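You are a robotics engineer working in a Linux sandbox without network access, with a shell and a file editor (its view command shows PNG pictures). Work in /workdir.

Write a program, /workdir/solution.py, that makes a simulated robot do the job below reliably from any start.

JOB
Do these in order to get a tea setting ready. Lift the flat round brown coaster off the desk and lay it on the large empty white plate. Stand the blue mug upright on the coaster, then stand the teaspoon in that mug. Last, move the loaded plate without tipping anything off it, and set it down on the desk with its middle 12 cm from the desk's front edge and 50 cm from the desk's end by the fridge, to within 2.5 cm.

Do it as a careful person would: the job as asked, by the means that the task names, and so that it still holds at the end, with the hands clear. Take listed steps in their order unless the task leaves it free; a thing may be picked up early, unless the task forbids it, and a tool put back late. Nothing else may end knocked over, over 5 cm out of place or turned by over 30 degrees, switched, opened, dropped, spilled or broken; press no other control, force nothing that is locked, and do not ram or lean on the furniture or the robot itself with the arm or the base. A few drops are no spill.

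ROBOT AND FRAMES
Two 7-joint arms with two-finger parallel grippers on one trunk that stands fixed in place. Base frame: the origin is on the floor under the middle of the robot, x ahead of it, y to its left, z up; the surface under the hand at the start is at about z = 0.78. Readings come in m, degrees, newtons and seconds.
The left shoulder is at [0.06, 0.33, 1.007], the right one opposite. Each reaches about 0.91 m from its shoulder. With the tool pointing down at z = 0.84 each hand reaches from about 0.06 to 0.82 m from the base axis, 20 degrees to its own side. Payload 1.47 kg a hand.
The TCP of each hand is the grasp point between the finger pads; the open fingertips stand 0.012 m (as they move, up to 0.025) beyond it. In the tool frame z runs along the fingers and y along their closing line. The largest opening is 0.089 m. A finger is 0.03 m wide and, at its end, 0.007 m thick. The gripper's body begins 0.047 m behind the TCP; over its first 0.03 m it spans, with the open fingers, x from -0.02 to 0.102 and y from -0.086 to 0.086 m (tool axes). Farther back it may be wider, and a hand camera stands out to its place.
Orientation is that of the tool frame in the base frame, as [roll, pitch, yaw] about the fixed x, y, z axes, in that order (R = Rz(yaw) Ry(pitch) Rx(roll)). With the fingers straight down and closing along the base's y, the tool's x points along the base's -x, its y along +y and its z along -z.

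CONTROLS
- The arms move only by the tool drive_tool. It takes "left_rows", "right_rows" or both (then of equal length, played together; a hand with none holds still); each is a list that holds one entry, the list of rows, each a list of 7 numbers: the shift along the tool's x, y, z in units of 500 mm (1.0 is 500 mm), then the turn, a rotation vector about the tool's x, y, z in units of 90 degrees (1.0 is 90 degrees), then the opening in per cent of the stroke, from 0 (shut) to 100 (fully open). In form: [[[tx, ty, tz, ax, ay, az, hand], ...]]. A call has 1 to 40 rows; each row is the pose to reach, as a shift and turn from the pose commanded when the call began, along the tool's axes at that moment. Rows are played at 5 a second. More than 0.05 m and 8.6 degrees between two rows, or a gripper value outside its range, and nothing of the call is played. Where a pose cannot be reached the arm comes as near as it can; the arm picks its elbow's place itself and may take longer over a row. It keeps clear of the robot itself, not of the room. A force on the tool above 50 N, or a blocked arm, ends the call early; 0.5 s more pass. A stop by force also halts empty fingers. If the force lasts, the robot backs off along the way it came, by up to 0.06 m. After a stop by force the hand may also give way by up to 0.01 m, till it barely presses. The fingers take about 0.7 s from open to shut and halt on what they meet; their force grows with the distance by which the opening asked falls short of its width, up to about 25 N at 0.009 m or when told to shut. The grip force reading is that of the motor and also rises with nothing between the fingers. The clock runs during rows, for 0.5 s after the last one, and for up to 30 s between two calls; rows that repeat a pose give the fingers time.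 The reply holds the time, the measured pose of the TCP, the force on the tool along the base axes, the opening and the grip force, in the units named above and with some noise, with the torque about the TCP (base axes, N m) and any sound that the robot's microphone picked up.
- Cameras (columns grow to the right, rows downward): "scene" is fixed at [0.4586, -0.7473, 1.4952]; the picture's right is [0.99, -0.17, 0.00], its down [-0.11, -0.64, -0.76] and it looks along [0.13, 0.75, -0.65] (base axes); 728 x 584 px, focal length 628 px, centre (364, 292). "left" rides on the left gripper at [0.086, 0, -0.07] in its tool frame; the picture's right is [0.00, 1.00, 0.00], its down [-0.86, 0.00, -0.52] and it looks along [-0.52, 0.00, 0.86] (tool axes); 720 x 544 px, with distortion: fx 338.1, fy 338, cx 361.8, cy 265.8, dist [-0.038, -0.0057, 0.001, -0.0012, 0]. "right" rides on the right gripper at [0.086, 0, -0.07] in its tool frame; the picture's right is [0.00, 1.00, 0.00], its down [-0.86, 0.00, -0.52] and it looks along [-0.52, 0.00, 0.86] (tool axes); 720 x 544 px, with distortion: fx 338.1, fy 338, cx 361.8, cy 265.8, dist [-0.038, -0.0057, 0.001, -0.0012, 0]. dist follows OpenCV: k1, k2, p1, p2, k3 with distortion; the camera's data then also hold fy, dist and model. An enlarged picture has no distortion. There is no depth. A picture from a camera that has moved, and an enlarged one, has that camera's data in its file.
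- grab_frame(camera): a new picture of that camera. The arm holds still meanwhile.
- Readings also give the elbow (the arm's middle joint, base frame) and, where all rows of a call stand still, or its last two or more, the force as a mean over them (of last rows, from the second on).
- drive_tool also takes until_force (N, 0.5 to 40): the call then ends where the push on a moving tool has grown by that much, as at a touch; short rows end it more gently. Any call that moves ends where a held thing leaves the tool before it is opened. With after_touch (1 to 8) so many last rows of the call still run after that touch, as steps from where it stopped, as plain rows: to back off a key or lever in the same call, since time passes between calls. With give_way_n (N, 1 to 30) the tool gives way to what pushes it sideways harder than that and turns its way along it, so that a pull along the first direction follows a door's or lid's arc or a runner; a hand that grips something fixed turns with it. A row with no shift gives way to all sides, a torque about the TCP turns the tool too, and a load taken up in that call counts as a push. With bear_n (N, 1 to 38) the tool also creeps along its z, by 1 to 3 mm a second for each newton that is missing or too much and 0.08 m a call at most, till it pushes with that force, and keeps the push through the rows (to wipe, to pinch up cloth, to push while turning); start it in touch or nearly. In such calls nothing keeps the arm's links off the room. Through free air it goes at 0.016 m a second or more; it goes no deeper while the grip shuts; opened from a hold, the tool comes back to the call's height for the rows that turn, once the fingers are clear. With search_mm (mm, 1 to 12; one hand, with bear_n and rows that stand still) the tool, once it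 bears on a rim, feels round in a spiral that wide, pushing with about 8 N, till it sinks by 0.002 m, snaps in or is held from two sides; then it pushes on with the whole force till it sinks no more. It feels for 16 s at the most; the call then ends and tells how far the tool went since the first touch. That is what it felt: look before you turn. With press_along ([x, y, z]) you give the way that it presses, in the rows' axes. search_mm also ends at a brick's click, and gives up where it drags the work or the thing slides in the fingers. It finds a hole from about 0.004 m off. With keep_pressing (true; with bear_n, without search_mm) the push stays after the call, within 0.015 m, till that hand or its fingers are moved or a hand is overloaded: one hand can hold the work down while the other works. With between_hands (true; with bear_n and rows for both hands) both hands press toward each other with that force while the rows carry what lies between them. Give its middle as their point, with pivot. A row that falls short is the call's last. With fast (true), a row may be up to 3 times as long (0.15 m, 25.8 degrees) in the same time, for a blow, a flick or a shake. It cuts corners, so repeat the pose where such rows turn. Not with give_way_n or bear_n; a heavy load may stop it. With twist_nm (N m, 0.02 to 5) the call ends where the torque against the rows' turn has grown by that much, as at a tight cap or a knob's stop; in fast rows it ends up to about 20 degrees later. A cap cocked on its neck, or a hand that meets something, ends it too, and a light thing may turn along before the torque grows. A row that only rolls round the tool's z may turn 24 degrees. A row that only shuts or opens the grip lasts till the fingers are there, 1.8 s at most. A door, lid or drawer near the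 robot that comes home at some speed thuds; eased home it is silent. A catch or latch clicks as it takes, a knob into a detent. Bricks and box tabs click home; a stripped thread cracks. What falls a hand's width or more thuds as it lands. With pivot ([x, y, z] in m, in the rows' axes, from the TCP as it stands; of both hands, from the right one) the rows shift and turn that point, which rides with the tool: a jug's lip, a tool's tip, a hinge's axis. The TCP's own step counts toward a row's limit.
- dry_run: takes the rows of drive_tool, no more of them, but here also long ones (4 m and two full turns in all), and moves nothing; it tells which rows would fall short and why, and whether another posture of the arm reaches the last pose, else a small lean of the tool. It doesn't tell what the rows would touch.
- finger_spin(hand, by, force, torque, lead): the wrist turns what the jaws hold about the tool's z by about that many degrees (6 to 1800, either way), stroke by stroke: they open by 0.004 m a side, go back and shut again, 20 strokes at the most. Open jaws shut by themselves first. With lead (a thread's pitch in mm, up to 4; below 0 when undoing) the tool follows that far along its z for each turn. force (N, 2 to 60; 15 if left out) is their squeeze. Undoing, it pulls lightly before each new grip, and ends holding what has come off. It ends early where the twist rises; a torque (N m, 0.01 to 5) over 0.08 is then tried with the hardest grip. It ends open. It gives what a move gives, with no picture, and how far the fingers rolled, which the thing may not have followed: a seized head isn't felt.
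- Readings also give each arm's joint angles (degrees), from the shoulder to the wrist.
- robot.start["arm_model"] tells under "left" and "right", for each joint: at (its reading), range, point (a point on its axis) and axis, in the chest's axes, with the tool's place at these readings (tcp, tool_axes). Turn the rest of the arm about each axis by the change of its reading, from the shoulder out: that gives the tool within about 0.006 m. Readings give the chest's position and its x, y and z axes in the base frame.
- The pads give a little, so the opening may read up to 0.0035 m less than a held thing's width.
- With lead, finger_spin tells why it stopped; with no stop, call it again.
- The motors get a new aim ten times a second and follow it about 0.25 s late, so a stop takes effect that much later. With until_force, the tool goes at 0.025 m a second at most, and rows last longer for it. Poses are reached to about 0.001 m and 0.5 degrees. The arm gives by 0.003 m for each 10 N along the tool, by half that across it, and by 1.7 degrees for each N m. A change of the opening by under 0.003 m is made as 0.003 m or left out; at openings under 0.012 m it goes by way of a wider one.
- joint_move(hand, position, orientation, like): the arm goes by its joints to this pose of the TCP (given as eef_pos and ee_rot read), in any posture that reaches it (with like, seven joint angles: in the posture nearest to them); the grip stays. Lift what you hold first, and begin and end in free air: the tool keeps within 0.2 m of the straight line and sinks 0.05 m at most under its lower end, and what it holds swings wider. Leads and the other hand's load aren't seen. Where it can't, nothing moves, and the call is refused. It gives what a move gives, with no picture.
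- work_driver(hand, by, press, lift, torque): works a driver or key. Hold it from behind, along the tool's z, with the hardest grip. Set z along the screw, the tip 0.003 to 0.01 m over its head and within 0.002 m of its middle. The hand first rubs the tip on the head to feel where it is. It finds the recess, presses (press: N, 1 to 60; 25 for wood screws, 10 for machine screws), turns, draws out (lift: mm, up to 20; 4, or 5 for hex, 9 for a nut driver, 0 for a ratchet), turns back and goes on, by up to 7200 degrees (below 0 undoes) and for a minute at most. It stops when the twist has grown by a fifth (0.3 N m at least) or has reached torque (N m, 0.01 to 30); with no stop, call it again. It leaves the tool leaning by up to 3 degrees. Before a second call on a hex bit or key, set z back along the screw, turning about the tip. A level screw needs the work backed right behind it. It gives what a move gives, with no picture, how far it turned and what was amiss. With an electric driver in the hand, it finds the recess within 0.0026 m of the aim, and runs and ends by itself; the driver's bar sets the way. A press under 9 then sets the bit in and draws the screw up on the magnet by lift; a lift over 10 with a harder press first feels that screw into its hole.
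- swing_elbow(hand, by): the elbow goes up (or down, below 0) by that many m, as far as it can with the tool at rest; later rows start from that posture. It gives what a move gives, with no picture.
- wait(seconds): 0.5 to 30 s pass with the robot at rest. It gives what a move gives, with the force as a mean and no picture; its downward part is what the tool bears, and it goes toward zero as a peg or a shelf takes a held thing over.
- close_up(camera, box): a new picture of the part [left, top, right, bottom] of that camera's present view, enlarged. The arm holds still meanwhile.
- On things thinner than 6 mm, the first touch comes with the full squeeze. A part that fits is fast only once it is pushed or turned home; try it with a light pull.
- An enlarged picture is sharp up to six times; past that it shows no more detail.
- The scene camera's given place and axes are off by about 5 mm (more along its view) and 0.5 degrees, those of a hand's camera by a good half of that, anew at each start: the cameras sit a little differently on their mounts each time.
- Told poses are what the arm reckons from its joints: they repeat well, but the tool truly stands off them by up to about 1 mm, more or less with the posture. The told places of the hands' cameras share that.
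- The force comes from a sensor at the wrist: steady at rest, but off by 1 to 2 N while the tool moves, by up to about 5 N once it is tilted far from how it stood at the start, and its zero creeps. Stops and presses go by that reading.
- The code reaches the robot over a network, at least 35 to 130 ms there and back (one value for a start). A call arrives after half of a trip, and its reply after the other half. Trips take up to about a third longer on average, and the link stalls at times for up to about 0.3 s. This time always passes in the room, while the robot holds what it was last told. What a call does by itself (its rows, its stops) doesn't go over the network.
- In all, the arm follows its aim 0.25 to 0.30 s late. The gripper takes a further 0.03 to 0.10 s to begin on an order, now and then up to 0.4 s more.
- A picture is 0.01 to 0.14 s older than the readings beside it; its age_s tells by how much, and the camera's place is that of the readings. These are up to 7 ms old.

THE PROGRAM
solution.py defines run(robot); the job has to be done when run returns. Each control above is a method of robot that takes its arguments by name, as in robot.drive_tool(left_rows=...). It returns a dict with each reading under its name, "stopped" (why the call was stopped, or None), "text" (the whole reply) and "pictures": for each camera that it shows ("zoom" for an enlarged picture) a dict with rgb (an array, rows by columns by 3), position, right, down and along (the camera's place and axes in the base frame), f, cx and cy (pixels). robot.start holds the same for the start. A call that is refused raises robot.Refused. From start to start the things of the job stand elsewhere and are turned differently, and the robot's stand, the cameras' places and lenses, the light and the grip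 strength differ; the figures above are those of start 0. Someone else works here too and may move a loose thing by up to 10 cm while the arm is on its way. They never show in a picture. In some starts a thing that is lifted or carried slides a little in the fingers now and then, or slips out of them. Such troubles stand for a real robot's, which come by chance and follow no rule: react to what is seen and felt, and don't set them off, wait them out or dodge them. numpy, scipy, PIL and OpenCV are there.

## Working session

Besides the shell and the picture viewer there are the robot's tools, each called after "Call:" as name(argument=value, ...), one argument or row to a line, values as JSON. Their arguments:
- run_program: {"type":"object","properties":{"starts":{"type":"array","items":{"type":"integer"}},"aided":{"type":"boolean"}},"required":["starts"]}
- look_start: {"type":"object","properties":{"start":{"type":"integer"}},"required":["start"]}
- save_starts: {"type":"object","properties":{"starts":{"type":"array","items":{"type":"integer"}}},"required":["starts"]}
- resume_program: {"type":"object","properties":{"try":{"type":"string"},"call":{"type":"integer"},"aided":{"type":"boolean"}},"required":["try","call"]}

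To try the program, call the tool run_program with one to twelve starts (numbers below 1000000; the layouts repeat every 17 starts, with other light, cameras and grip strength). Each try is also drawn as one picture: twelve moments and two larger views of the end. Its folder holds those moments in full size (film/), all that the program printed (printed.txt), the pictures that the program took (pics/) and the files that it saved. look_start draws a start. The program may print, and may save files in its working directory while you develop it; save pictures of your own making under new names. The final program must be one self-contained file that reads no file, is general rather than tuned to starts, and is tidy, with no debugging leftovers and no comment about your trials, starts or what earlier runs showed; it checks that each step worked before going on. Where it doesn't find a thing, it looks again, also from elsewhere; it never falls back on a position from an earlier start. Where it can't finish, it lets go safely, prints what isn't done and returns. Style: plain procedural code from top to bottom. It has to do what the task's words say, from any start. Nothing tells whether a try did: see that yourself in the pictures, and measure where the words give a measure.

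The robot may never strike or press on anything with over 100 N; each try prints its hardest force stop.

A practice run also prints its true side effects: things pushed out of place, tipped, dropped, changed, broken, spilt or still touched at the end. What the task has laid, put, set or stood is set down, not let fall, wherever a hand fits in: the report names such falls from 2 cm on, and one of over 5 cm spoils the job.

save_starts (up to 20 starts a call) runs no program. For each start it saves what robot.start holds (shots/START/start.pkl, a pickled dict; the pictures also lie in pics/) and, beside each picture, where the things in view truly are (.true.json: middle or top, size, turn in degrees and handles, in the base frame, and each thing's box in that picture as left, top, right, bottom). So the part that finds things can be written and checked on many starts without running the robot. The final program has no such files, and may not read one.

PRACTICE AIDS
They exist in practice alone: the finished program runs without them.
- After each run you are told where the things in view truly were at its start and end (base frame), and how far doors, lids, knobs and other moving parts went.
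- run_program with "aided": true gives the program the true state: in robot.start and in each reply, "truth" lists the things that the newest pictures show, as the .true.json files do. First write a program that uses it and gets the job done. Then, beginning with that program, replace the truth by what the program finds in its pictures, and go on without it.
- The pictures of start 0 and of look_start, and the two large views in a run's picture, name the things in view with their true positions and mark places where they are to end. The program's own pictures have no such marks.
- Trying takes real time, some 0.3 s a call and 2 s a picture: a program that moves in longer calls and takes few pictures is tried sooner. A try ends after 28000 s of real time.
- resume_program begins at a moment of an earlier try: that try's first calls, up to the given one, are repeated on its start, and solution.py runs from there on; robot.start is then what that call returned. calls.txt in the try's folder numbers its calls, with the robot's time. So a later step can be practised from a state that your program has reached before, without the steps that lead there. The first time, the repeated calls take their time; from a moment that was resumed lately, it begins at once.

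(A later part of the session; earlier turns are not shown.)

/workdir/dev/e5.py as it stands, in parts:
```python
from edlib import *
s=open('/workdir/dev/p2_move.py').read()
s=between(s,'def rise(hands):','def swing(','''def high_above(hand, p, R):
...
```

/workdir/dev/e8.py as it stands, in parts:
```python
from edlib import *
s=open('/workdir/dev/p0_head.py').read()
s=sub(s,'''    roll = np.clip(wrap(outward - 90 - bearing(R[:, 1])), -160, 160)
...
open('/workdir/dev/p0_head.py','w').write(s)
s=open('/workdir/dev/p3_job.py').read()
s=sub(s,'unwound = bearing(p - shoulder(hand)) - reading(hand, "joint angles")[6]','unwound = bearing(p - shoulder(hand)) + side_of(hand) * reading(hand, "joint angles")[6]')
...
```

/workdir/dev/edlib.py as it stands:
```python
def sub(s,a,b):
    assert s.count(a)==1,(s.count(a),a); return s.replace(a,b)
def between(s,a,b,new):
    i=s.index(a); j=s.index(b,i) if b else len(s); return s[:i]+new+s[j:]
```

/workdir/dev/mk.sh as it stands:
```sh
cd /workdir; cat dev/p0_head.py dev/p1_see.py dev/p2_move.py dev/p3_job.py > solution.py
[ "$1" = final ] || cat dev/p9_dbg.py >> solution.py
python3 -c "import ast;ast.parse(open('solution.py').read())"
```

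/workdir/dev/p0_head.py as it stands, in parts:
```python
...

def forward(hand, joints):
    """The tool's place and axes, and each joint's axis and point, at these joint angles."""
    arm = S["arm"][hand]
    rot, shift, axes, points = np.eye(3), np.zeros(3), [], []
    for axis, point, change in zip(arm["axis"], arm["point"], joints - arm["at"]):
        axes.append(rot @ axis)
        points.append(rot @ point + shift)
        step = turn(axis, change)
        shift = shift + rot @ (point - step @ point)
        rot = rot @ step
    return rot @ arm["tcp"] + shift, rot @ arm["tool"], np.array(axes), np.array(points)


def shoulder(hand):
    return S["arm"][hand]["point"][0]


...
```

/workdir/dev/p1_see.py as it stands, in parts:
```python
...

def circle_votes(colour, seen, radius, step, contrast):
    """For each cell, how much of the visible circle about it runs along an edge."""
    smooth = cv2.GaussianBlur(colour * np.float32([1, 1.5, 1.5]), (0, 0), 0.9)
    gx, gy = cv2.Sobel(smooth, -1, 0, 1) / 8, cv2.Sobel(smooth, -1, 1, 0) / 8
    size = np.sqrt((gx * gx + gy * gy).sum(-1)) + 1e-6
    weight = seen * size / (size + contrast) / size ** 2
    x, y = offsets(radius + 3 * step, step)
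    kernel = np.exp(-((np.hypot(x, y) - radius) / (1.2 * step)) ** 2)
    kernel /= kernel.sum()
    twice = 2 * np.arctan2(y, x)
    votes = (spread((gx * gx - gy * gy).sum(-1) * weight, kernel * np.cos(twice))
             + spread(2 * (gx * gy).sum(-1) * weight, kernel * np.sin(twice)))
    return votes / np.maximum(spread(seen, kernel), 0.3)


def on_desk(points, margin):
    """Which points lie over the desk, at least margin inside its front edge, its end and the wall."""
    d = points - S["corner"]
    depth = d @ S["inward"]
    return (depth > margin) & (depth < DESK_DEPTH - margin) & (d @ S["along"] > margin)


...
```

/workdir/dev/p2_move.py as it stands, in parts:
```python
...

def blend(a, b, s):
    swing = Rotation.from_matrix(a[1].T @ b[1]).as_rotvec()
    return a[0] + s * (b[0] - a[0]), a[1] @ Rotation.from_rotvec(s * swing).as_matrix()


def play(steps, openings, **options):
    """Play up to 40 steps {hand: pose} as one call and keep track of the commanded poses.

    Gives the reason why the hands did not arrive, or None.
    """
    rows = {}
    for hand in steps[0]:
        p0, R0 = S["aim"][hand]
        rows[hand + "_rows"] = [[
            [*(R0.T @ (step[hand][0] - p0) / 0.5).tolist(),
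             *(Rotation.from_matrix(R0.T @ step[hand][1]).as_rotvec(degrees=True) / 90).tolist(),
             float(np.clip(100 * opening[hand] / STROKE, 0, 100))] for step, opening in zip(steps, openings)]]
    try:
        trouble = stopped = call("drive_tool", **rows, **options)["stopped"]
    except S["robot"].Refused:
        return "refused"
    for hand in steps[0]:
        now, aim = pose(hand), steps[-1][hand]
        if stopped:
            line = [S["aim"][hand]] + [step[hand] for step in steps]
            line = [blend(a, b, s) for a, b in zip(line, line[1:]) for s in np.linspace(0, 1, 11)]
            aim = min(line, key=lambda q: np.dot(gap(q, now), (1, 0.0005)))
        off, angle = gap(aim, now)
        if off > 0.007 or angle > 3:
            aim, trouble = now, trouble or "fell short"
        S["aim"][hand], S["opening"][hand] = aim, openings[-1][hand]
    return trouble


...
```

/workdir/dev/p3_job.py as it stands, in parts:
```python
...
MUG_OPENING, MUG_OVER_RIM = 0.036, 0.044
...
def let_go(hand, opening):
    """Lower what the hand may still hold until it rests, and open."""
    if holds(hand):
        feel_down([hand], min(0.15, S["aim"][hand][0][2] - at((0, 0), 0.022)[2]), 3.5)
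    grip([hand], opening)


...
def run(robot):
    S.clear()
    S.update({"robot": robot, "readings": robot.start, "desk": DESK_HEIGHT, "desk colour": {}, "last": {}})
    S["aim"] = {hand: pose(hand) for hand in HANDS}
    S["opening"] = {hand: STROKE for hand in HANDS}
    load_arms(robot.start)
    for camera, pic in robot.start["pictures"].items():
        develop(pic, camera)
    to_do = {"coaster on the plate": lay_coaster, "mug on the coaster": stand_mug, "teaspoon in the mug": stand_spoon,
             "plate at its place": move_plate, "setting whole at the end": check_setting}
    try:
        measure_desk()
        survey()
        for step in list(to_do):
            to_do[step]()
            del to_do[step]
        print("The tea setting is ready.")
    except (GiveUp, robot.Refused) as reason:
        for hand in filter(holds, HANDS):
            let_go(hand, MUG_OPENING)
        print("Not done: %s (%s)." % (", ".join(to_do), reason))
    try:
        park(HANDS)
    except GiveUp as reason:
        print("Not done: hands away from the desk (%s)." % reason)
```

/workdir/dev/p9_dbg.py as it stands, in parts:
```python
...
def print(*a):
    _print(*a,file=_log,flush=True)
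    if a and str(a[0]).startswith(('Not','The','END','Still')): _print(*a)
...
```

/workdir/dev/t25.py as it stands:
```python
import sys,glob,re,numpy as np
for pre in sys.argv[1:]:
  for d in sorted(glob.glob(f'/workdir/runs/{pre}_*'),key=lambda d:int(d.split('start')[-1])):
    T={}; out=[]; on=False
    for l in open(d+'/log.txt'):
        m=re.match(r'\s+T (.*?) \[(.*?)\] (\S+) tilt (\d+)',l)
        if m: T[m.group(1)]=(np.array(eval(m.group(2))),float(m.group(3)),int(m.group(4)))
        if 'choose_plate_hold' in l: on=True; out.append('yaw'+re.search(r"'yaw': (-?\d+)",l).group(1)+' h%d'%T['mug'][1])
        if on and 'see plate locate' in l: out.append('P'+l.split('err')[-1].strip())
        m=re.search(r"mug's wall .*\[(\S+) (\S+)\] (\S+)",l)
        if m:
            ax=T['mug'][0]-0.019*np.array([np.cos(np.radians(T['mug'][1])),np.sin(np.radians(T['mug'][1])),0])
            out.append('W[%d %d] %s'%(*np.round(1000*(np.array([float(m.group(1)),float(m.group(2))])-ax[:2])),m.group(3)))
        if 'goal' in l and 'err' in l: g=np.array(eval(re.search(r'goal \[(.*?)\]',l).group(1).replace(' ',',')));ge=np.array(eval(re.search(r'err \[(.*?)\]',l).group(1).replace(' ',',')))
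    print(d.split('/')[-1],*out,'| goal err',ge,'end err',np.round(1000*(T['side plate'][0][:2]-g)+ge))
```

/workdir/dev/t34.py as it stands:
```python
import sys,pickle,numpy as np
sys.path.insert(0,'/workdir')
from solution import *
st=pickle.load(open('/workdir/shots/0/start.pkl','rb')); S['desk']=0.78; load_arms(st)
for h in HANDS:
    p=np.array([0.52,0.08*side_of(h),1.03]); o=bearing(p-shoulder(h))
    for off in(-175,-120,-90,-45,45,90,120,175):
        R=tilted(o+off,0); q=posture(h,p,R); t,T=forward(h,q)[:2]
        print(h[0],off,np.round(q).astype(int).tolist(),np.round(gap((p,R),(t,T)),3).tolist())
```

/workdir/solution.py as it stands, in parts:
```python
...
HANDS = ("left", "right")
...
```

Call:
run_program(
  starts=[300,301,302,303,304,305,306,307,308,309,310,311],
  aided=true,
)

```text
start 300: the program ran to its end; ended at 240 s after 159 calls; force stops 0; side effects: none; picture: runs/031_start300/film.png
truly, at the start (base frame, m): coaster middle [0.44, 0.109, 0.783], turned 8.0 degrees; side plate middle [0.676, 0.11, 0.79], turned 95.0 degrees; mug middle [0.642, 0.345, 0.827], turned -128.0 degrees; teaspoon middle [0.548, -0.374, 0.787], turned -175.0 degrees; desk top fridge end top [0.69, 0.21, 0.78], turned -90.0 degrees
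truly, at the end (base frame, m): coaster middle [0.461, 0.115, 0.789], turned 9.0 degrees; side plate middle [0.462, 0.119, 0.79], turned 95.0 degrees; mug middle [0.443, 0.1, 0.84], turned -149.0 degrees; teaspoon middle [0.46, 0.127, 0.861], turned -97.0 degrees; desk top fridge end top [0.69, 0.21, 0.78], turned -90.0 degrees; green rag middle [0.453, 0.509, 0.787], its own corners [[0.346, 0.581, 0.783], [0.349, 0.566, 0.79], [0.526, 0.6, 0.79], [0.525, 0.603, 0.783]], 53% lying open; lid middle [0.73, -0.55, 0.978], turned -82.0 degrees; plum drink bottle middle [0.73, -0.55, 0.881], turned -82.0 degrees
truly, parts that move: chair seat turns from 0 (shut) to 360 (open) degrees: 0 at the start, 0 to 0 on the way, 0 at the end
The tea setting is ready.
END calls 159 t 239.9

start 301: the program ran to its end; ended at 319 s after 202 calls; force stops 0; side effects: none; picture: runs/031_start301/film.png
truly, at the start (base frame, m): coaster middle [0.431, 0.072, 0.783], turned -150.0 degrees; side plate middle [0.736, -0.041, 0.79], turned 82.0 degrees; mug middle [0.665, 0.273, 0.827], turned -1.0 degrees; teaspoon middle [0.414, -0.153, 0.787], turned -134.0 degrees; desk top fridge end top [0.69, 0.26, 0.78], turned -90.0 degrees; green rag middle [0.453, 0.559, 0.787], its own corners [[0.347, 0.631, 0.783], [0.349, 0.616, 0.79], [0.526, 0.65, 0.79], [0.525, 0.653, 0.783]], 53% lying open
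truly, at the end (base frame, m): coaster middle [0.464, 0.17, 0.789], turned -125.0 degrees; side plate middle [0.464, 0.173, 0.79], turned 107.0 degrees; mug middle [0.482, 0.167, 0.84], turned 1.0 degrees; teaspoon middle [0.457, 0.194, 0.866], turned -93.0 degrees; desk top fridge end top [0.69, 0.26, 0.78], turned -90.0 degrees; lid middle [0.73, -0.5, 0.978], turned -82.0 degrees; green rag middle [0.453, 0.559, 0.787], its own corners [[0.347, 0.631, 0.783], [0.349, 0.616, 0.79], [0.526, 0.65, 0.79], [0.525, 0.653, 0.783]], 53% lying open; plum drink bottle middle [0.73, -0.5, 0.881], turned -82.0 degrees
truly, parts that move: chair seat turns from 0 (shut) to 360 (open) degrees: 0 at the start, 0 to 0 on the way, 0 at the end
The tea setting is ready.
END calls 202 t 318.6

start 302: the program ran to its end; ended at 241 s after 156 calls; force stops 0; side effects: none; picture: runs/031_start302/film.png
truly, at the start (base frame, m): coaster middle [0.423, 0.014, 0.783], turned -85.0 degrees; side plate middle [0.706, -0.049, 0.79], turned 10.0 degrees; mug middle [0.594, 0.198, 0.827], turned 5.0 degrees; teaspoon middle [0.487, -0.458, 0.787], turned 78.0 degrees; desk top fridge end top [0.69, 0.21, 0.78], turned -90.0 degrees
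truly, at the end (base frame, m): coaster middle [0.457, 0.121, 0.789], turned -80.0 degrees; side plate middle [0.459, 0.12, 0.79], turned 15.0 degrees; mug middle [0.476, 0.121, 0.84], turned -8.0 degrees; teaspoon middle [0.461, 0.144, 0.863], turned -97.0 degrees; desk top fridge end top [0.69, 0.21, 0.78], turned -90.0 degrees; green rag middle [0.453, 0.509, 0.787], its own corners [[0.347, 0.581, 0.783], [0.349, 0.566, 0.79], [0.526, 0.6, 0.79], [0.525, 0.603, 0.783]], 53% lying open; lid middle [0.73, -0.55, 0.978], turned -82.0 degrees; plum drink bottle middle [0.73, -0.55, 0.881], turned -82.0 degrees
truly, parts that move: chair seat turns from 0 (shut) to 360 (open) degrees: 0 at the start, 0 to 0 on the way, 0 at the end; wide desk drawer slides from 0 (shut) to 340 (open) mm: 0 at the start, 0 to 0 on the way, 0 at the end
The tea setting is ready.
END calls 156 t 240.7

start 303: the program ran to its end; ended at 264 s after 177 calls; force stops 0; side effects: none; picture: runs/031_start303/film.png
truly, at the start (base frame, m): coaster middle [0.464, 0.228, 0.783], turned 28.0 degrees; side plate middle [0.571, -0.069, 0.79], turned 174.0 degrees; mug middle [0.929, 0.173, 0.827], turned -3.0 degrees; teaspoon middle [0.441, -0.305, 0.787], turned -108.0 degrees; desk top fridge end top [0.69, 0.21, 0.78], turned -90.0 degrees
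truly, at the end (base frame, m): coaster middle [0.457, 0.121, 0.789], turned 27.0 degrees; side plate middle [0.456, 0.122, 0.79], turned 174.0 degrees; mug middle [0.468, 0.107, 0.84], turned -38.0 degrees; teaspoon middle [0.458, 0.141, 0.864], turned -106.0 degrees; desk top fridge end top [0.69, 0.21, 0.78], turned -90.0 degrees; green rag middle [0.453, 0.509, 0.787], its own corners [[0.346, 0.581, 0.783], [0.349, 0.566, 0.79], [0.526, 0.6, 0.79], [0.525, 0.603, 0.783]], 53% lying open; lid middle [0.73, -0.55, 0.978], turned -82.0 degrees; plum drink bottle middle [0.73, -0.55, 0.881], turned -82.0 degrees
truly, parts that move: chair seat turns from 0 (shut) to 360 (open) degrees: 0 at the start, 0 to 0 on the way, 0 at the end
The tea setting is ready.
END calls 177 t 263.6

start 304: the program ran to its end; ended at 299 s after 181 calls; force stops 0; side effects: none; picture: runs/031_start304/film.png
truly, at the start (base frame, m): coaster middle [0.472, 0.152, 0.783], turned 148.0 degrees; side plate middle [0.549, -0.159, 0.79], turned -99.0 degrees; mug middle [0.828, -0.006, 0.827], turned 164.0 degrees; teaspoon middle [0.482, -0.327, 0.787], turned 18.0 degrees; desk top fridge end top [0.69, 0.21, 0.78], turned -90.0 degrees
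truly, at the end (base frame, m): coaster middle [0.461, 0.115, 0.789], turned 147.0 degrees; side plate middle [0.464, 0.117, 0.79], turned -100.0 degrees; mug middle [0.445, 0.122, 0.84], turned 159.0 degrees; teaspoon middle [0.471, 0.131, 0.861], turned -117.0 degrees; desk top fridge end top [0.69, 0.21, 0.78], turned -90.0 degrees; green rag middle [0.453, 0.509, 0.787], its own corners [[0.347, 0.581, 0.783], [0.349, 0.566, 0.79], [0.526, 0.6, 0.79], [0.525, 0.603, 0.783]], 53% lying open; plum drink bottle middle [0.73, -0.55, 0.881], turned -82.0 degrees
truly, parts that move: chair seat turns from 0 (shut) to 360 (open) degrees: 0 at the start, 0 to 0 on the way, 0 at the end; top desk drawer slides from 0 (shut) to 340 (open) mm: 0 at the start, 0 to 0 on the way, 0 at the end
The tea setting is ready.
END calls 181 t 299.3

start 305: the program ran to its end; ended at 233 s after 156 calls; force stops 0; side effects: none; picture: runs/031_start305/film.png
truly, at the start (base frame, m): coaster middle [0.427, 0.333, 0.783], turned -41.0 degrees; side plate middle [0.544, -0.013, 0.79], turned 99.0 degrees; mug middle [0.758, 0.024, 0.827], turned 15.0 degrees; teaspoon middle [0.591, -0.285, 0.787], turned 113.0 degrees; desk top fridge end top [0.69, 0.21, 0.78], turned -90.0 degrees
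truly, at the end (base frame, m): coaster middle [0.458, 0.119, 0.789], turned -41.0 degrees; side plate middle [0.459, 0.12, 0.79], turned 99.0 degrees; mug middle [0.476, 0.12, 0.84], turned 4.0 degrees; teaspoon middle [0.462, 0.139, 0.862], turned -96.0 degrees; desk top fridge end top [0.69, 0.21, 0.78], turned -90.0 degrees; green rag middle [0.453, 0.509, 0.787], its own corners [[0.347, 0.581, 0.783], [0.349, 0.566, 0.79], [0.526, 0.6, 0.79], [0.525, 0.603, 0.783]], 53% lying open; plum drink bottle middle [0.73, -0.55, 0.881], turned -82.0 degrees
truly, parts that move: chair seat turns from 0 (shut) to 360 (open) degrees: 0 at the start, 0 to 0 on the way, 0 at the end
The tea setting is ready.
END calls 156 t 233.2

start 306: the program ran to its end; ended at 228 s after 156 calls; force stops 0; side effects: none; picture: runs/031_start306/film.png
truly, at the start (base frame, m): coaster middle [0.482, 0.204, 0.783], turned -38.0 degrees; side plate middle [0.594, -0.025, 0.79], turned 81.0 degrees; mug middle [0.917, 0.137, 0.827], turned -160.0 degrees; teaspoon middle [0.523, -0.289, 0.787], turned -159.0 degrees; desk top fridge end top [0.69, 0.21, 0.78], turned -90.0 degrees
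truly, at the end (base frame, m): coaster middle [0.458, 0.124, 0.789], turned -37.0 degrees; side plate middle [0.459, 0.126, 0.79], turned 81.0 degrees; mug middle [0.445, 0.125, 0.84], turned 162.0 degrees; teaspoon middle [0.466, 0.138, 0.861], turned -104.0 degrees; desk top fridge end top [0.69, 0.21, 0.78], turned -90.0 degrees; green rag middle [0.453, 0.509, 0.787], its own corners [[0.347, 0.581, 0.783], [0.349, 0.566, 0.79], [0.526, 0.6, 0.79], [0.525, 0.603, 0.783]], 53% lying open; lid middle [0.73, -0.55, 0.978], turned -82.0 degrees; plum drink bottle middle [0.73, -0.55, 0.881], turned -82.0 degrees
truly, parts that move: chair seat turns from 0 (shut) to 360 (open) degrees: 0 at the start, 0 to 0 on the way, 0 at the end
The tea setting is ready.
END calls 156 t 227.7

start 307: the program ran to its end; ended at 300 s after 195 calls; force stops 0; side effects: none; picture: runs/031_start307/film.png
truly, at the start (base frame, m): coaster middle [0.547, 0.369, 0.783], turned -44.0 degrees; side plate middle [0.526, 0.059, 0.79], turned -170.0 degrees; mug middle [0.727, 0.079, 0.827], turned 144.0 degrees; teaspoon middle [0.489, -0.272, 0.787], turned -42.0 degrees; desk top fridge end top [0.69, 0.26, 0.78], turned -90.0 degrees
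truly, at the end (base frame, m): coaster middle [0.46, 0.168, 0.789], turned -44.0 degrees; side plate middle [0.462, 0.166, 0.79], turned -170.0 degrees; mug middle [0.45, 0.179, 0.84], turned 146.0 degrees; teaspoon middle [0.464, 0.187, 0.861], turned -92.0 degrees; desk top fridge end top [0.69, 0.26, 0.78], turned -90.0 degrees; lid middle [0.73, -0.5, 0.978], turned -82.0 degrees; green rag middle [0.453, 0.559, 0.787], its own corners [[0.347, 0.631, 0.783], [0.349, 0.616, 0.79], [0.526, 0.65, 0.79], [0.525, 0.653, 0.783]], 53% lying open; plum drink bottle middle [0.73, -0.5, 0.881], turned -82.0 degrees
truly, parts that move: chair seat turns from 0 (shut) to 360 (open) degrees: 0 at the start, 0 to 0 on the way, 0 at the end; wide desk drawer slides from 0 (shut) to 340 (open) mm: 0 at the start, 0 to 0 on the way, 0 at the end; top desk drawer slides from 0 (shut) to 340 (open) mm: 0 at the start, 0 to 0 on the way, 0 at the end
The tea setting is ready.
END calls 195 t 300.1

start 308: the program ran to its end; ended at 247 s after 160 calls; force stops 0; side effects: none; picture: runs/031_start308/film.png
truly, at the start (base frame, m): coaster middle [0.464, 0.274, 0.783], turned 6.0 degrees; side plate middle [0.486, 0.008, 0.79], turned 82.0 degrees; mug middle [0.913, 0.317, 0.827], turned 19.0 degrees; teaspoon middle [0.547, -0.304, 0.787], turned 79.0 degrees; desk top fridge end top [0.69, 0.26, 0.78], turned -90.0 degrees; green rag middle [0.453, 0.559, 0.787], its own corners [[0.346, 0.631, 0.783], [0.349, 0.616, 0.79], [0.526, 0.65, 0.79], [0.525, 0.653, 0.783]], 53% lying open
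truly, at the end (base frame, m): coaster middle [0.456, 0.18, 0.789], turned 7.0 degrees; side plate middle [0.455, 0.175, 0.79], turned 82.0 degrees; mug middle [0.474, 0.182, 0.84], turned -15.0 degrees; teaspoon middle [0.458, 0.207, 0.862], turned -88.0 degrees; desk top fridge end top [0.69, 0.26, 0.78], turned -90.0 degrees; lid middle [0.73, -0.5, 0.978], turned -82.0 degrees; green rag middle [0.453, 0.559, 0.787], its own corners [[0.346, 0.631, 0.783], [0.349, 0.616, 0.79], [0.526, 0.65, 0.79], [0.525, 0.653, 0.783]], 53% lying open; plum drink bottle middle [0.73, -0.5, 0.881], turned -82.0 degrees
truly, parts that move: chair seat turns from 0 (shut) to 360 (open) degrees: 0 at the start, 0 to 0 on the way, 0 at the end
The tea setting is ready.
END calls 160 t 246.7

start 309: the program ran to its end; ended at 245 s after 158 calls; force stops 0; side effects: none; picture: runs/031_start309/film.png
truly, at the start (base frame, m): coaster middle [0.495, 0.188, 0.783], turned -59.0 degrees; side plate middle [0.585, -0.082, 0.79], turned -171.0 degrees; mug middle [0.824, 0.156, 0.827], turned -13.0 degrees; teaspoon middle [0.65, -0.508, 0.787], turned -8.0 degrees; desk top fridge end top [0.69, 0.16, 0.78], turned -90.0 degrees
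truly, at the end (base frame, m): coaster middle [0.464, 0.073, 0.789], turned -60.0 degrees; side plate middle [0.463, 0.071, 0.79], turned -171.0 degrees; mug middle [0.479, 0.064, 0.84], turned -32.0 degrees; teaspoon middle [0.469, 0.091, 0.861], turned -107.0 degrees; desk top fridge end top [0.69, 0.16, 0.78], turned -90.0 degrees; green rag middle [0.453, 0.459, 0.787], its own corners [[0.347, 0.531, 0.783], [0.349, 0.516, 0.79], [0.526, 0.55, 0.79], [0.525, 0.553, 0.783]], 53% lying open; lid middle [0.73, -0.6, 0.978], turned -82.0 degrees
truly, parts that move: wide desk drawer slides from 0 (shut) to 340 (open) mm: 0 at the start, 0 to 0 on the way, 0 at the end; chair seat turns from 0 (shut) to 360 (open) degrees: 0 at the start, 0 to 0 on the way, 0 at the end
The tea setting is ready.
END calls 158 t 245.0

start 310: the program ran to its end; ended at 242 s after 156 calls; force stops 0; side effects: none; picture: runs/031_start310/film.png
truly, at the start (base frame, m): coaster middle [0.536, 0.283, 0.783], turned 141.0 degrees; side plate middle [0.428, -0.131, 0.79], turned 86.0 degrees; mug middle [0.721, 0.2, 0.827], turned -134.0 degrees; teaspoon middle [0.485, -0.456, 0.787], turned -88.0 degrees; desk top fridge end top [0.69, 0.21, 0.78], turned -90.0 degrees; green rag middle [0.453, 0.509, 0.787], its own corners [[0.346, 0.581, 0.783], [0.349, 0.566, 0.79], [0.526, 0.6, 0.79], [0.525, 0.603, 0.783]], 53% lying open
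truly, at the end (base frame, m): coaster middle [0.461, 0.116, 0.789], turned 138.0 degrees; side plate middle [0.459, 0.12, 0.79], turned 86.0 degrees; mug middle [0.443, 0.109, 0.84], turned -177.0 degrees; teaspoon middle [0.464, 0.129, 0.861], turned -105.0 degrees; desk top fridge end top [0.69, 0.21, 0.78], turned -90.0 degrees; green rag middle [0.453, 0.509, 0.787], its own corners [[0.346, 0.581, 0.783], [0.349, 0.566, 0.79], [0.526, 0.6, 0.79], [0.525, 0.603, 0.783]], 53% lying open; lid middle [0.73, -0.55, 0.978], turned -82.0 degrees; plum drink bottle middle [0.73, -0.55, 0.881], turned -82.0 degrees
truly, parts that move: chair seat turns from 0 (shut) to 360 (open) degrees: 0 at the start, 0 to 0 on the way, 0 at the end
The tea setting is ready.
END calls 156 t 241.6

start 311: the program ran to its end; ended at 242 s after 161 calls; force stops 0; side effects: none; picture: runs/031_start311/film.png
truly, at the start (base frame, m): coaster middle [0.575, 0.21, 0.783], turned 61.0 degrees; side plate middle [0.576, -0.081, 0.79], turned 2.0 degrees; mug middle [0.803, 0.191, 0.827], turned -158.0 degrees; teaspoon middle [0.445, -0.272, 0.787], turned 31.0 degrees; desk top fridge end top [0.69, 0.21, 0.78], turned -90.0 degrees; green rag middle [0.453, 0.509, 0.787], its own corners [[0.347, 0.581, 0.783], [0.349, 0.566, 0.79], [0.526, 0.6, 0.79], [0.525, 0.603, 0.783]], 53% lying open; wide desk drawer middle [0.552, 0.224, 0.67], slid to 0.0 (shut 0.0, open 0.34)
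truly, at the end (base frame, m): coaster middle [0.461, 0.12, 0.789], turned 66.0 degrees; side plate middle [0.461, 0.121, 0.79], turned 7.0 degrees; mug middle [0.442, 0.125, 0.84], turned 177.0 degrees; teaspoon middle [0.465, 0.145, 0.863], turned -100.0 degrees; desk top fridge end top [0.69, 0.21, 0.78], turned -90.0 degrees; green rag middle [0.453, 0.509, 0.787], its own corners [[0.347, 0.581, 0.783], [0.349, 0.566, 0.79], [0.526, 0.6, 0.79], [0.525, 0.603, 0.783]], 53% lying open; plum drink bottle middle [0.73, -0.55, 0.881], turned -82.0 degrees
truly, parts that move: wide desk drawer slides from 0 (shut) to 340 (open) mm: 0 at the start, 0 to 0 on the way, 0 at the end; chair seat turns from 0 (shut) to 360 (open) degrees: 0 at the start, 0 to 0 on the way, 0 at the end; top desk drawer slides from 0 (shut) to 340 (open) mm: 0 at the start, 0 to 0 on the way, 0 at the end; middle desk drawer slides from 0 (shut) to 340 (open) mm: 0 at the start, 0 to 0 on the way, 0 at the end
The tea setting is ready.
END calls 161 t 241.9
```

```bash
cd /workdir; python3 dev/sum.py 031 | cut -c1-250; python3 dev/t25.py 031
```

```text
031_start300 c1 m1 s1 p1 slide0 off c4 m5 streak 0.08 0.08 0.31 0.33 0.28 0.27
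031_start301 c1 m1 s3 p1 slide0 off c3 m3 streak 0.05 0.05 0.06 0.06 0.25 0.26 0.22 0.24
      #85 take_spoon  row 6 (right hand): the held thing left the tool
      fallen teaspoon find_fallen_spoon:1243<stand_spoon:1256 r #95 NONE
      #109 go_between  row 6 (right hand): the held thing left the tool
      fallen teaspoon find_fallen_spoon:1243<stand_spoon:1256 r #119 NONE
031_start302 c1 m1 s1 p1 slide0 off c2 m3 streak 0.06 0.07 0.25 0.25 0.19 0.21
031_start303 c2 m1 s1 p1 slide0 off c1 m5 streak 0.09 0.09 0.29 0.28 0.22 0.23
031_start304 c1 m1 s2 p1 slide0 off c4 m2 streak 0.07 0.07 0.08 0.26 0.25 0.22 0.24
      #87 go_between  row 5 (right hand): the held thing left the tool
      fallen teaspoon find_fallen_spoon:1243<stand_spoon:1256 r #97 NONE
031_start305 c1 m1 s1 p1 slide0 off c1 m0 streak 0.09 0.09 0.27 0.28 0.22 0.19
031_start306 c1 m1 s1 p1 slide0 off c2 m8 streak 0.08 0.09 0.29 0.27 0.19 0.2
031_start307 c1 m2 s2 p1 slide0 off c3 m6 streak 0.09 0.09 0.1 0.28 0.29 0.25 0.23
      mug take_mug:991<stand_mug:1080 l #44 NONE
      #100 take_spoon  row 6 (right hand): the held thing left the tool
      fallen teaspoon find_fallen_spoon:1243<stand_spoon:1256 l #110 NONE
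031_start308 c1 m1 s1 p1 slide0 off c6 m7 streak 0.09 0.1 0.27 0.27 0.24 0.22
      mug search:640<lay_coaster:917 lrs #9 [0.911 0.331] 0.68 err [16 20]
      mug search:640<find_standing_mug:1046 lrs #39 [0.910 0.331] 0.67 err [15 20]
      plate carry_mug:1022<stand_mug:1082 r #52 [0.488 0.022] 0.84 err [2 14]
031_start309 c1 m1 s1 p1 slide0 off c2 m1 streak 0.08 0.09 0.28 0.28 0.23 0.21
      mug drift:666<insert_spoon:1161 l #94 [0.587 -0.066] 0.73 err [2 13]
031_start310 c1 m1 s1 p1 slide0 off c4 m6 streak 0.1 0.1 0.28 0.31 0.21 0.2
031_start311 c1 m1 s1 p1 slide0 off c1 m3 streak 0.09 0.09 0.26 0.26 0.2 0.19
031_start300 yaw0 h-152 P[-2 -0] W[-3 1] 0.72 W[-1 1] 0.73 | goal err [ 0 -1] end err [ 2. -1.]
031_start301 yaw-25 h-25 P[0 3] W[0 1] 0.75 W[1 3] 0.75 | goal err [2 5] end err [4. 3.]
031_start302 yaw-5 h-14 P[3 1] W[1 0] 0.70 W[2 2] 0.78 | goal err [2 1] end err [-1. -0.]
031_start303 yaw0 h-38 P[-1 0] W[7 -8] 0.70 W[7 -5] 0.80 | goal err [-4  3] end err [-3.  2.]
031_start304 yaw0 h160 P[-0 -3] W[-1 -2] 0.71 W[0 -2] 0.76 | goal err [ 2 -1] end err [ 4. -3.]
031_start305 yaw0 h3 P[1 1] W[-1 3] 0.70 W[1 2] 0.78 | goal err [0 1] end err [-1. -0.]
031_start306 yaw0 h162 P[3 -1] W[1 1] 0.66 W[1 2] 0.75 | goal err [2 5] end err [-1.  6.]
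031_start307 yaw0 h145 P[-2 -2] W[-3 1] 0.75 W[-3 0] 0.81 | goal err [ 0 -5] end err [ 2. -3.]
031_start308 yaw0 h-15 P[6 -4] W[1 0] 0.69 W[3 1] 0.79 | goal err [2 3] end err [-4.  4.]
031_start309 yaw0 h-31 P[1 -3] W[0 -2] 0.72 W[-1 -2] 0.79 | goal err [ 4 -1] end err [3. 1.]
031_start310 yaw0 h-177 P[0 -2] W[0 -1] 0.69 W[0 0] 0.77 | goal err [ 0 -1] end err [0. 0.]
031_start311 yaw-5 h172 P[1 -0] W[0 0] 0.69 W[0 -1] 0.78 | goal err [2 1] end err [1. 1.]
```

```bash
cd /workdir; cat > dev/e9.py <<'E'
from edlib import *
s=open('/workdir/dev/p3_job.py').read()
s=sub(s,'''    except (GiveUp, robot.Refused) as reason:
''','''    except (GiveUp, robot.Refused) as reason:
        for hand in filter(holds, HANDS):
            let_go(hand, MUG_OPENING)
''')
open('/workdir/dev/p3_job.py','w').write(s)
E
cd dev; python3 e9.py; cd ..; sh dev/mk.sh final; wc -l solution.py; awk 'length>120{print FNR": long"}' solution.py; python3 -m pyflakes solution.py 2>&1 | head -3
python3 - <<'E'
import ast,re,builtins
src=open('/workdir/solution.py').read(); t=ast.parse(src)
names=[]
for n in t.body:
    if isinstance(n,(ast.FunctionDef,ast.ClassDef)): names.append(n.name)
    elif isinstance(n,ast.Assign): names+=[x.id for tg in n.targets for x in ast.walk(tg) if isinstance(x,ast.Name)]
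print('unused',[n for n in names if len(re.findall(r'\b'+n+r'\b',src))<2],'dups',{n for n in names if names.count(n)>1})
g=set(names)|set(dir(builtins))|{'cv2','np','least_squares','Rotation'}
for f in t.body:
    if isinstance(f,ast.FunctionDef):
        st={x.id for x in ast.walk(f) if isinstance(x,ast.Name) and isinstance(x.ctx,ast.Store)}|{a.arg for x in ast.walk(f) if isinstance(x,ast.arguments) for a in x.args+x.kwonlyargs+[y for y in(x.vararg,x.kwarg) if y]}|{x.name for x in ast.walk(f) if isinstance(x,(ast.FunctionDef,ast.ExceptHandler)) and x is not f and x.name}
        ld={x.id for x in ast.walk(f) if isinstance(x,ast.Name) and isinstance(x.ctx,ast.Load)}
        if st-ld-{'_'}: print(f.name,'unused local',st-ld-{'_'})
        if ld-st-g: print(f.name,'undefined',ld-st-g)
        if st&set(names): print(f.name,'shadows',st&set(names))
E
grep -n -i "truth\|open(\|pickle\|trial\|debug\|start [0-9]" solution.py; grep -n -B3 "^def \|^# ---" solution.py | awk -F'[-:]' '{l[NR]=$0} END{}' ; python3 - <<'E'
L=open('/workdir/solution.py').read().split('\n')
for i,l in enumerate(L):
    if l.startswith('# ------') and (L[i-1]!='' or L[i-2]!='' or L[i-3]==''): print('spacing',i+1,l[-30:])
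    if l.startswith('def ') and L[i-1]!='' : print('def spacing',i+1,l[:30])
E
```

```text
1368 solution.py
python3.13: No module named pyflakes
unused [] dups set()
forward shadows {'shift'}
circle_votes shadows {'weight'}
blend shadows {'swing'}
spacing 456 ----------------------- moving
```

```bash
cd /workdir; cat > dev/e10.py <<'E'
from edlib import *
s=open('/workdir/dev/p0_head.py').read()
a=s[s.index('def forward('):s.index('def shoulder(')]
s=s.replace(a,a.replace('shift','offset'))
open('/workdir/dev/p0_head.py','w').write(s)
s=open('/workdir/dev/p1_see.py').read()
a=s[s.index('def circle_votes('):s.index('def on_desk(')]
s=s.replace(a,a.replace('weight','scale'))
open('/workdir/dev/p1_see.py','w').write(s.rstrip('\n')+'\n\n\n')
s=open('/workdir/dev/p2_move.py').read()
a=s[s.index('def blend('):s.index('def play(')]
s=s.replace(a,a.replace('swing','rotation'))
open('/workdir/dev/p2_move.py','w').write(s)
E
cd dev; python3 e10.py; cd ..; sh dev/mk.sh final; awk 'length>120{print FNR": long"}' solution.py; python3 dev/t34.py | sed -n '2p;10p'; sed -n 452,460p solution.py | cut -c1-90; tail -30 solution.py; mkdir -p dev/old/final1; cp solution.py dev/p[0-3]*.py dev/old/final1/
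```

```text
l -120 [28, 9, 0, 96, 0, 75, -120] [0.0, 0.0]
r -120 [29, 9, 0, 96, 0, 75, 120] [0.0, 0.0]
    dark = agreed(lambda c: (c[..., 0] < -0.45) & (c[..., 1] < 0.05), 0.003)
    plum = np.any([agreed(lambda c: (c[..., 0] < -0.35) & (c[..., 1] > 0.045 - c[..., 2].c
                   for h in (0.005, 0.02, 0.035, 0.06)], 0)
    return np.max([*layers, 0.012 * widened(dark, 1), 0.22 * widened(plum, 2)], 0)


# ---------------------------------------------------------------- moving

def call(control, **arguments):
    plate, top, filled = inspect_setting()
    if apart(top, plate) > 0.035 or not filled:
        raise GiveUp("the mug or the teaspoon has shifted on the way")


def run(robot):
    S.clear()
    S.update({"robot": robot, "readings": robot.start, "desk": DESK_HEIGHT, "desk colour": {}, "last": {}})
    S["aim"] = {hand: pose(hand) for hand in HANDS}
    S["opening"] = {hand: STROKE for hand in HANDS}
    load_arms(robot.start)
    for camera, pic in robot.start["pictures"].items():
        develop(pic, camera)
    to_do = {"coaster on the plate": lay_coaster, "mug on the coaster": stand_mug, "teaspoon in the mug": stand_spoon,
             "plate at its place": move_plate, "setting whole at the end": check_setting}
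    try:
        measure_desk()
        survey()
        for step in list(to_do):
            to_do[step]()
            del to_do[step]
        print("The tea setting is ready.")
    except (GiveUp, robot.Refused) as reason:
        for hand in filter(holds, HANDS):
            let_go(hand, MUG_OPENING)
        print("Not done: %s (%s)." % (", ".join(to_do), reason))
    try:
        park(HANDS)
    except GiveUp as reason:
        print("Not done: hands away from the desk (%s)." % reason)
```

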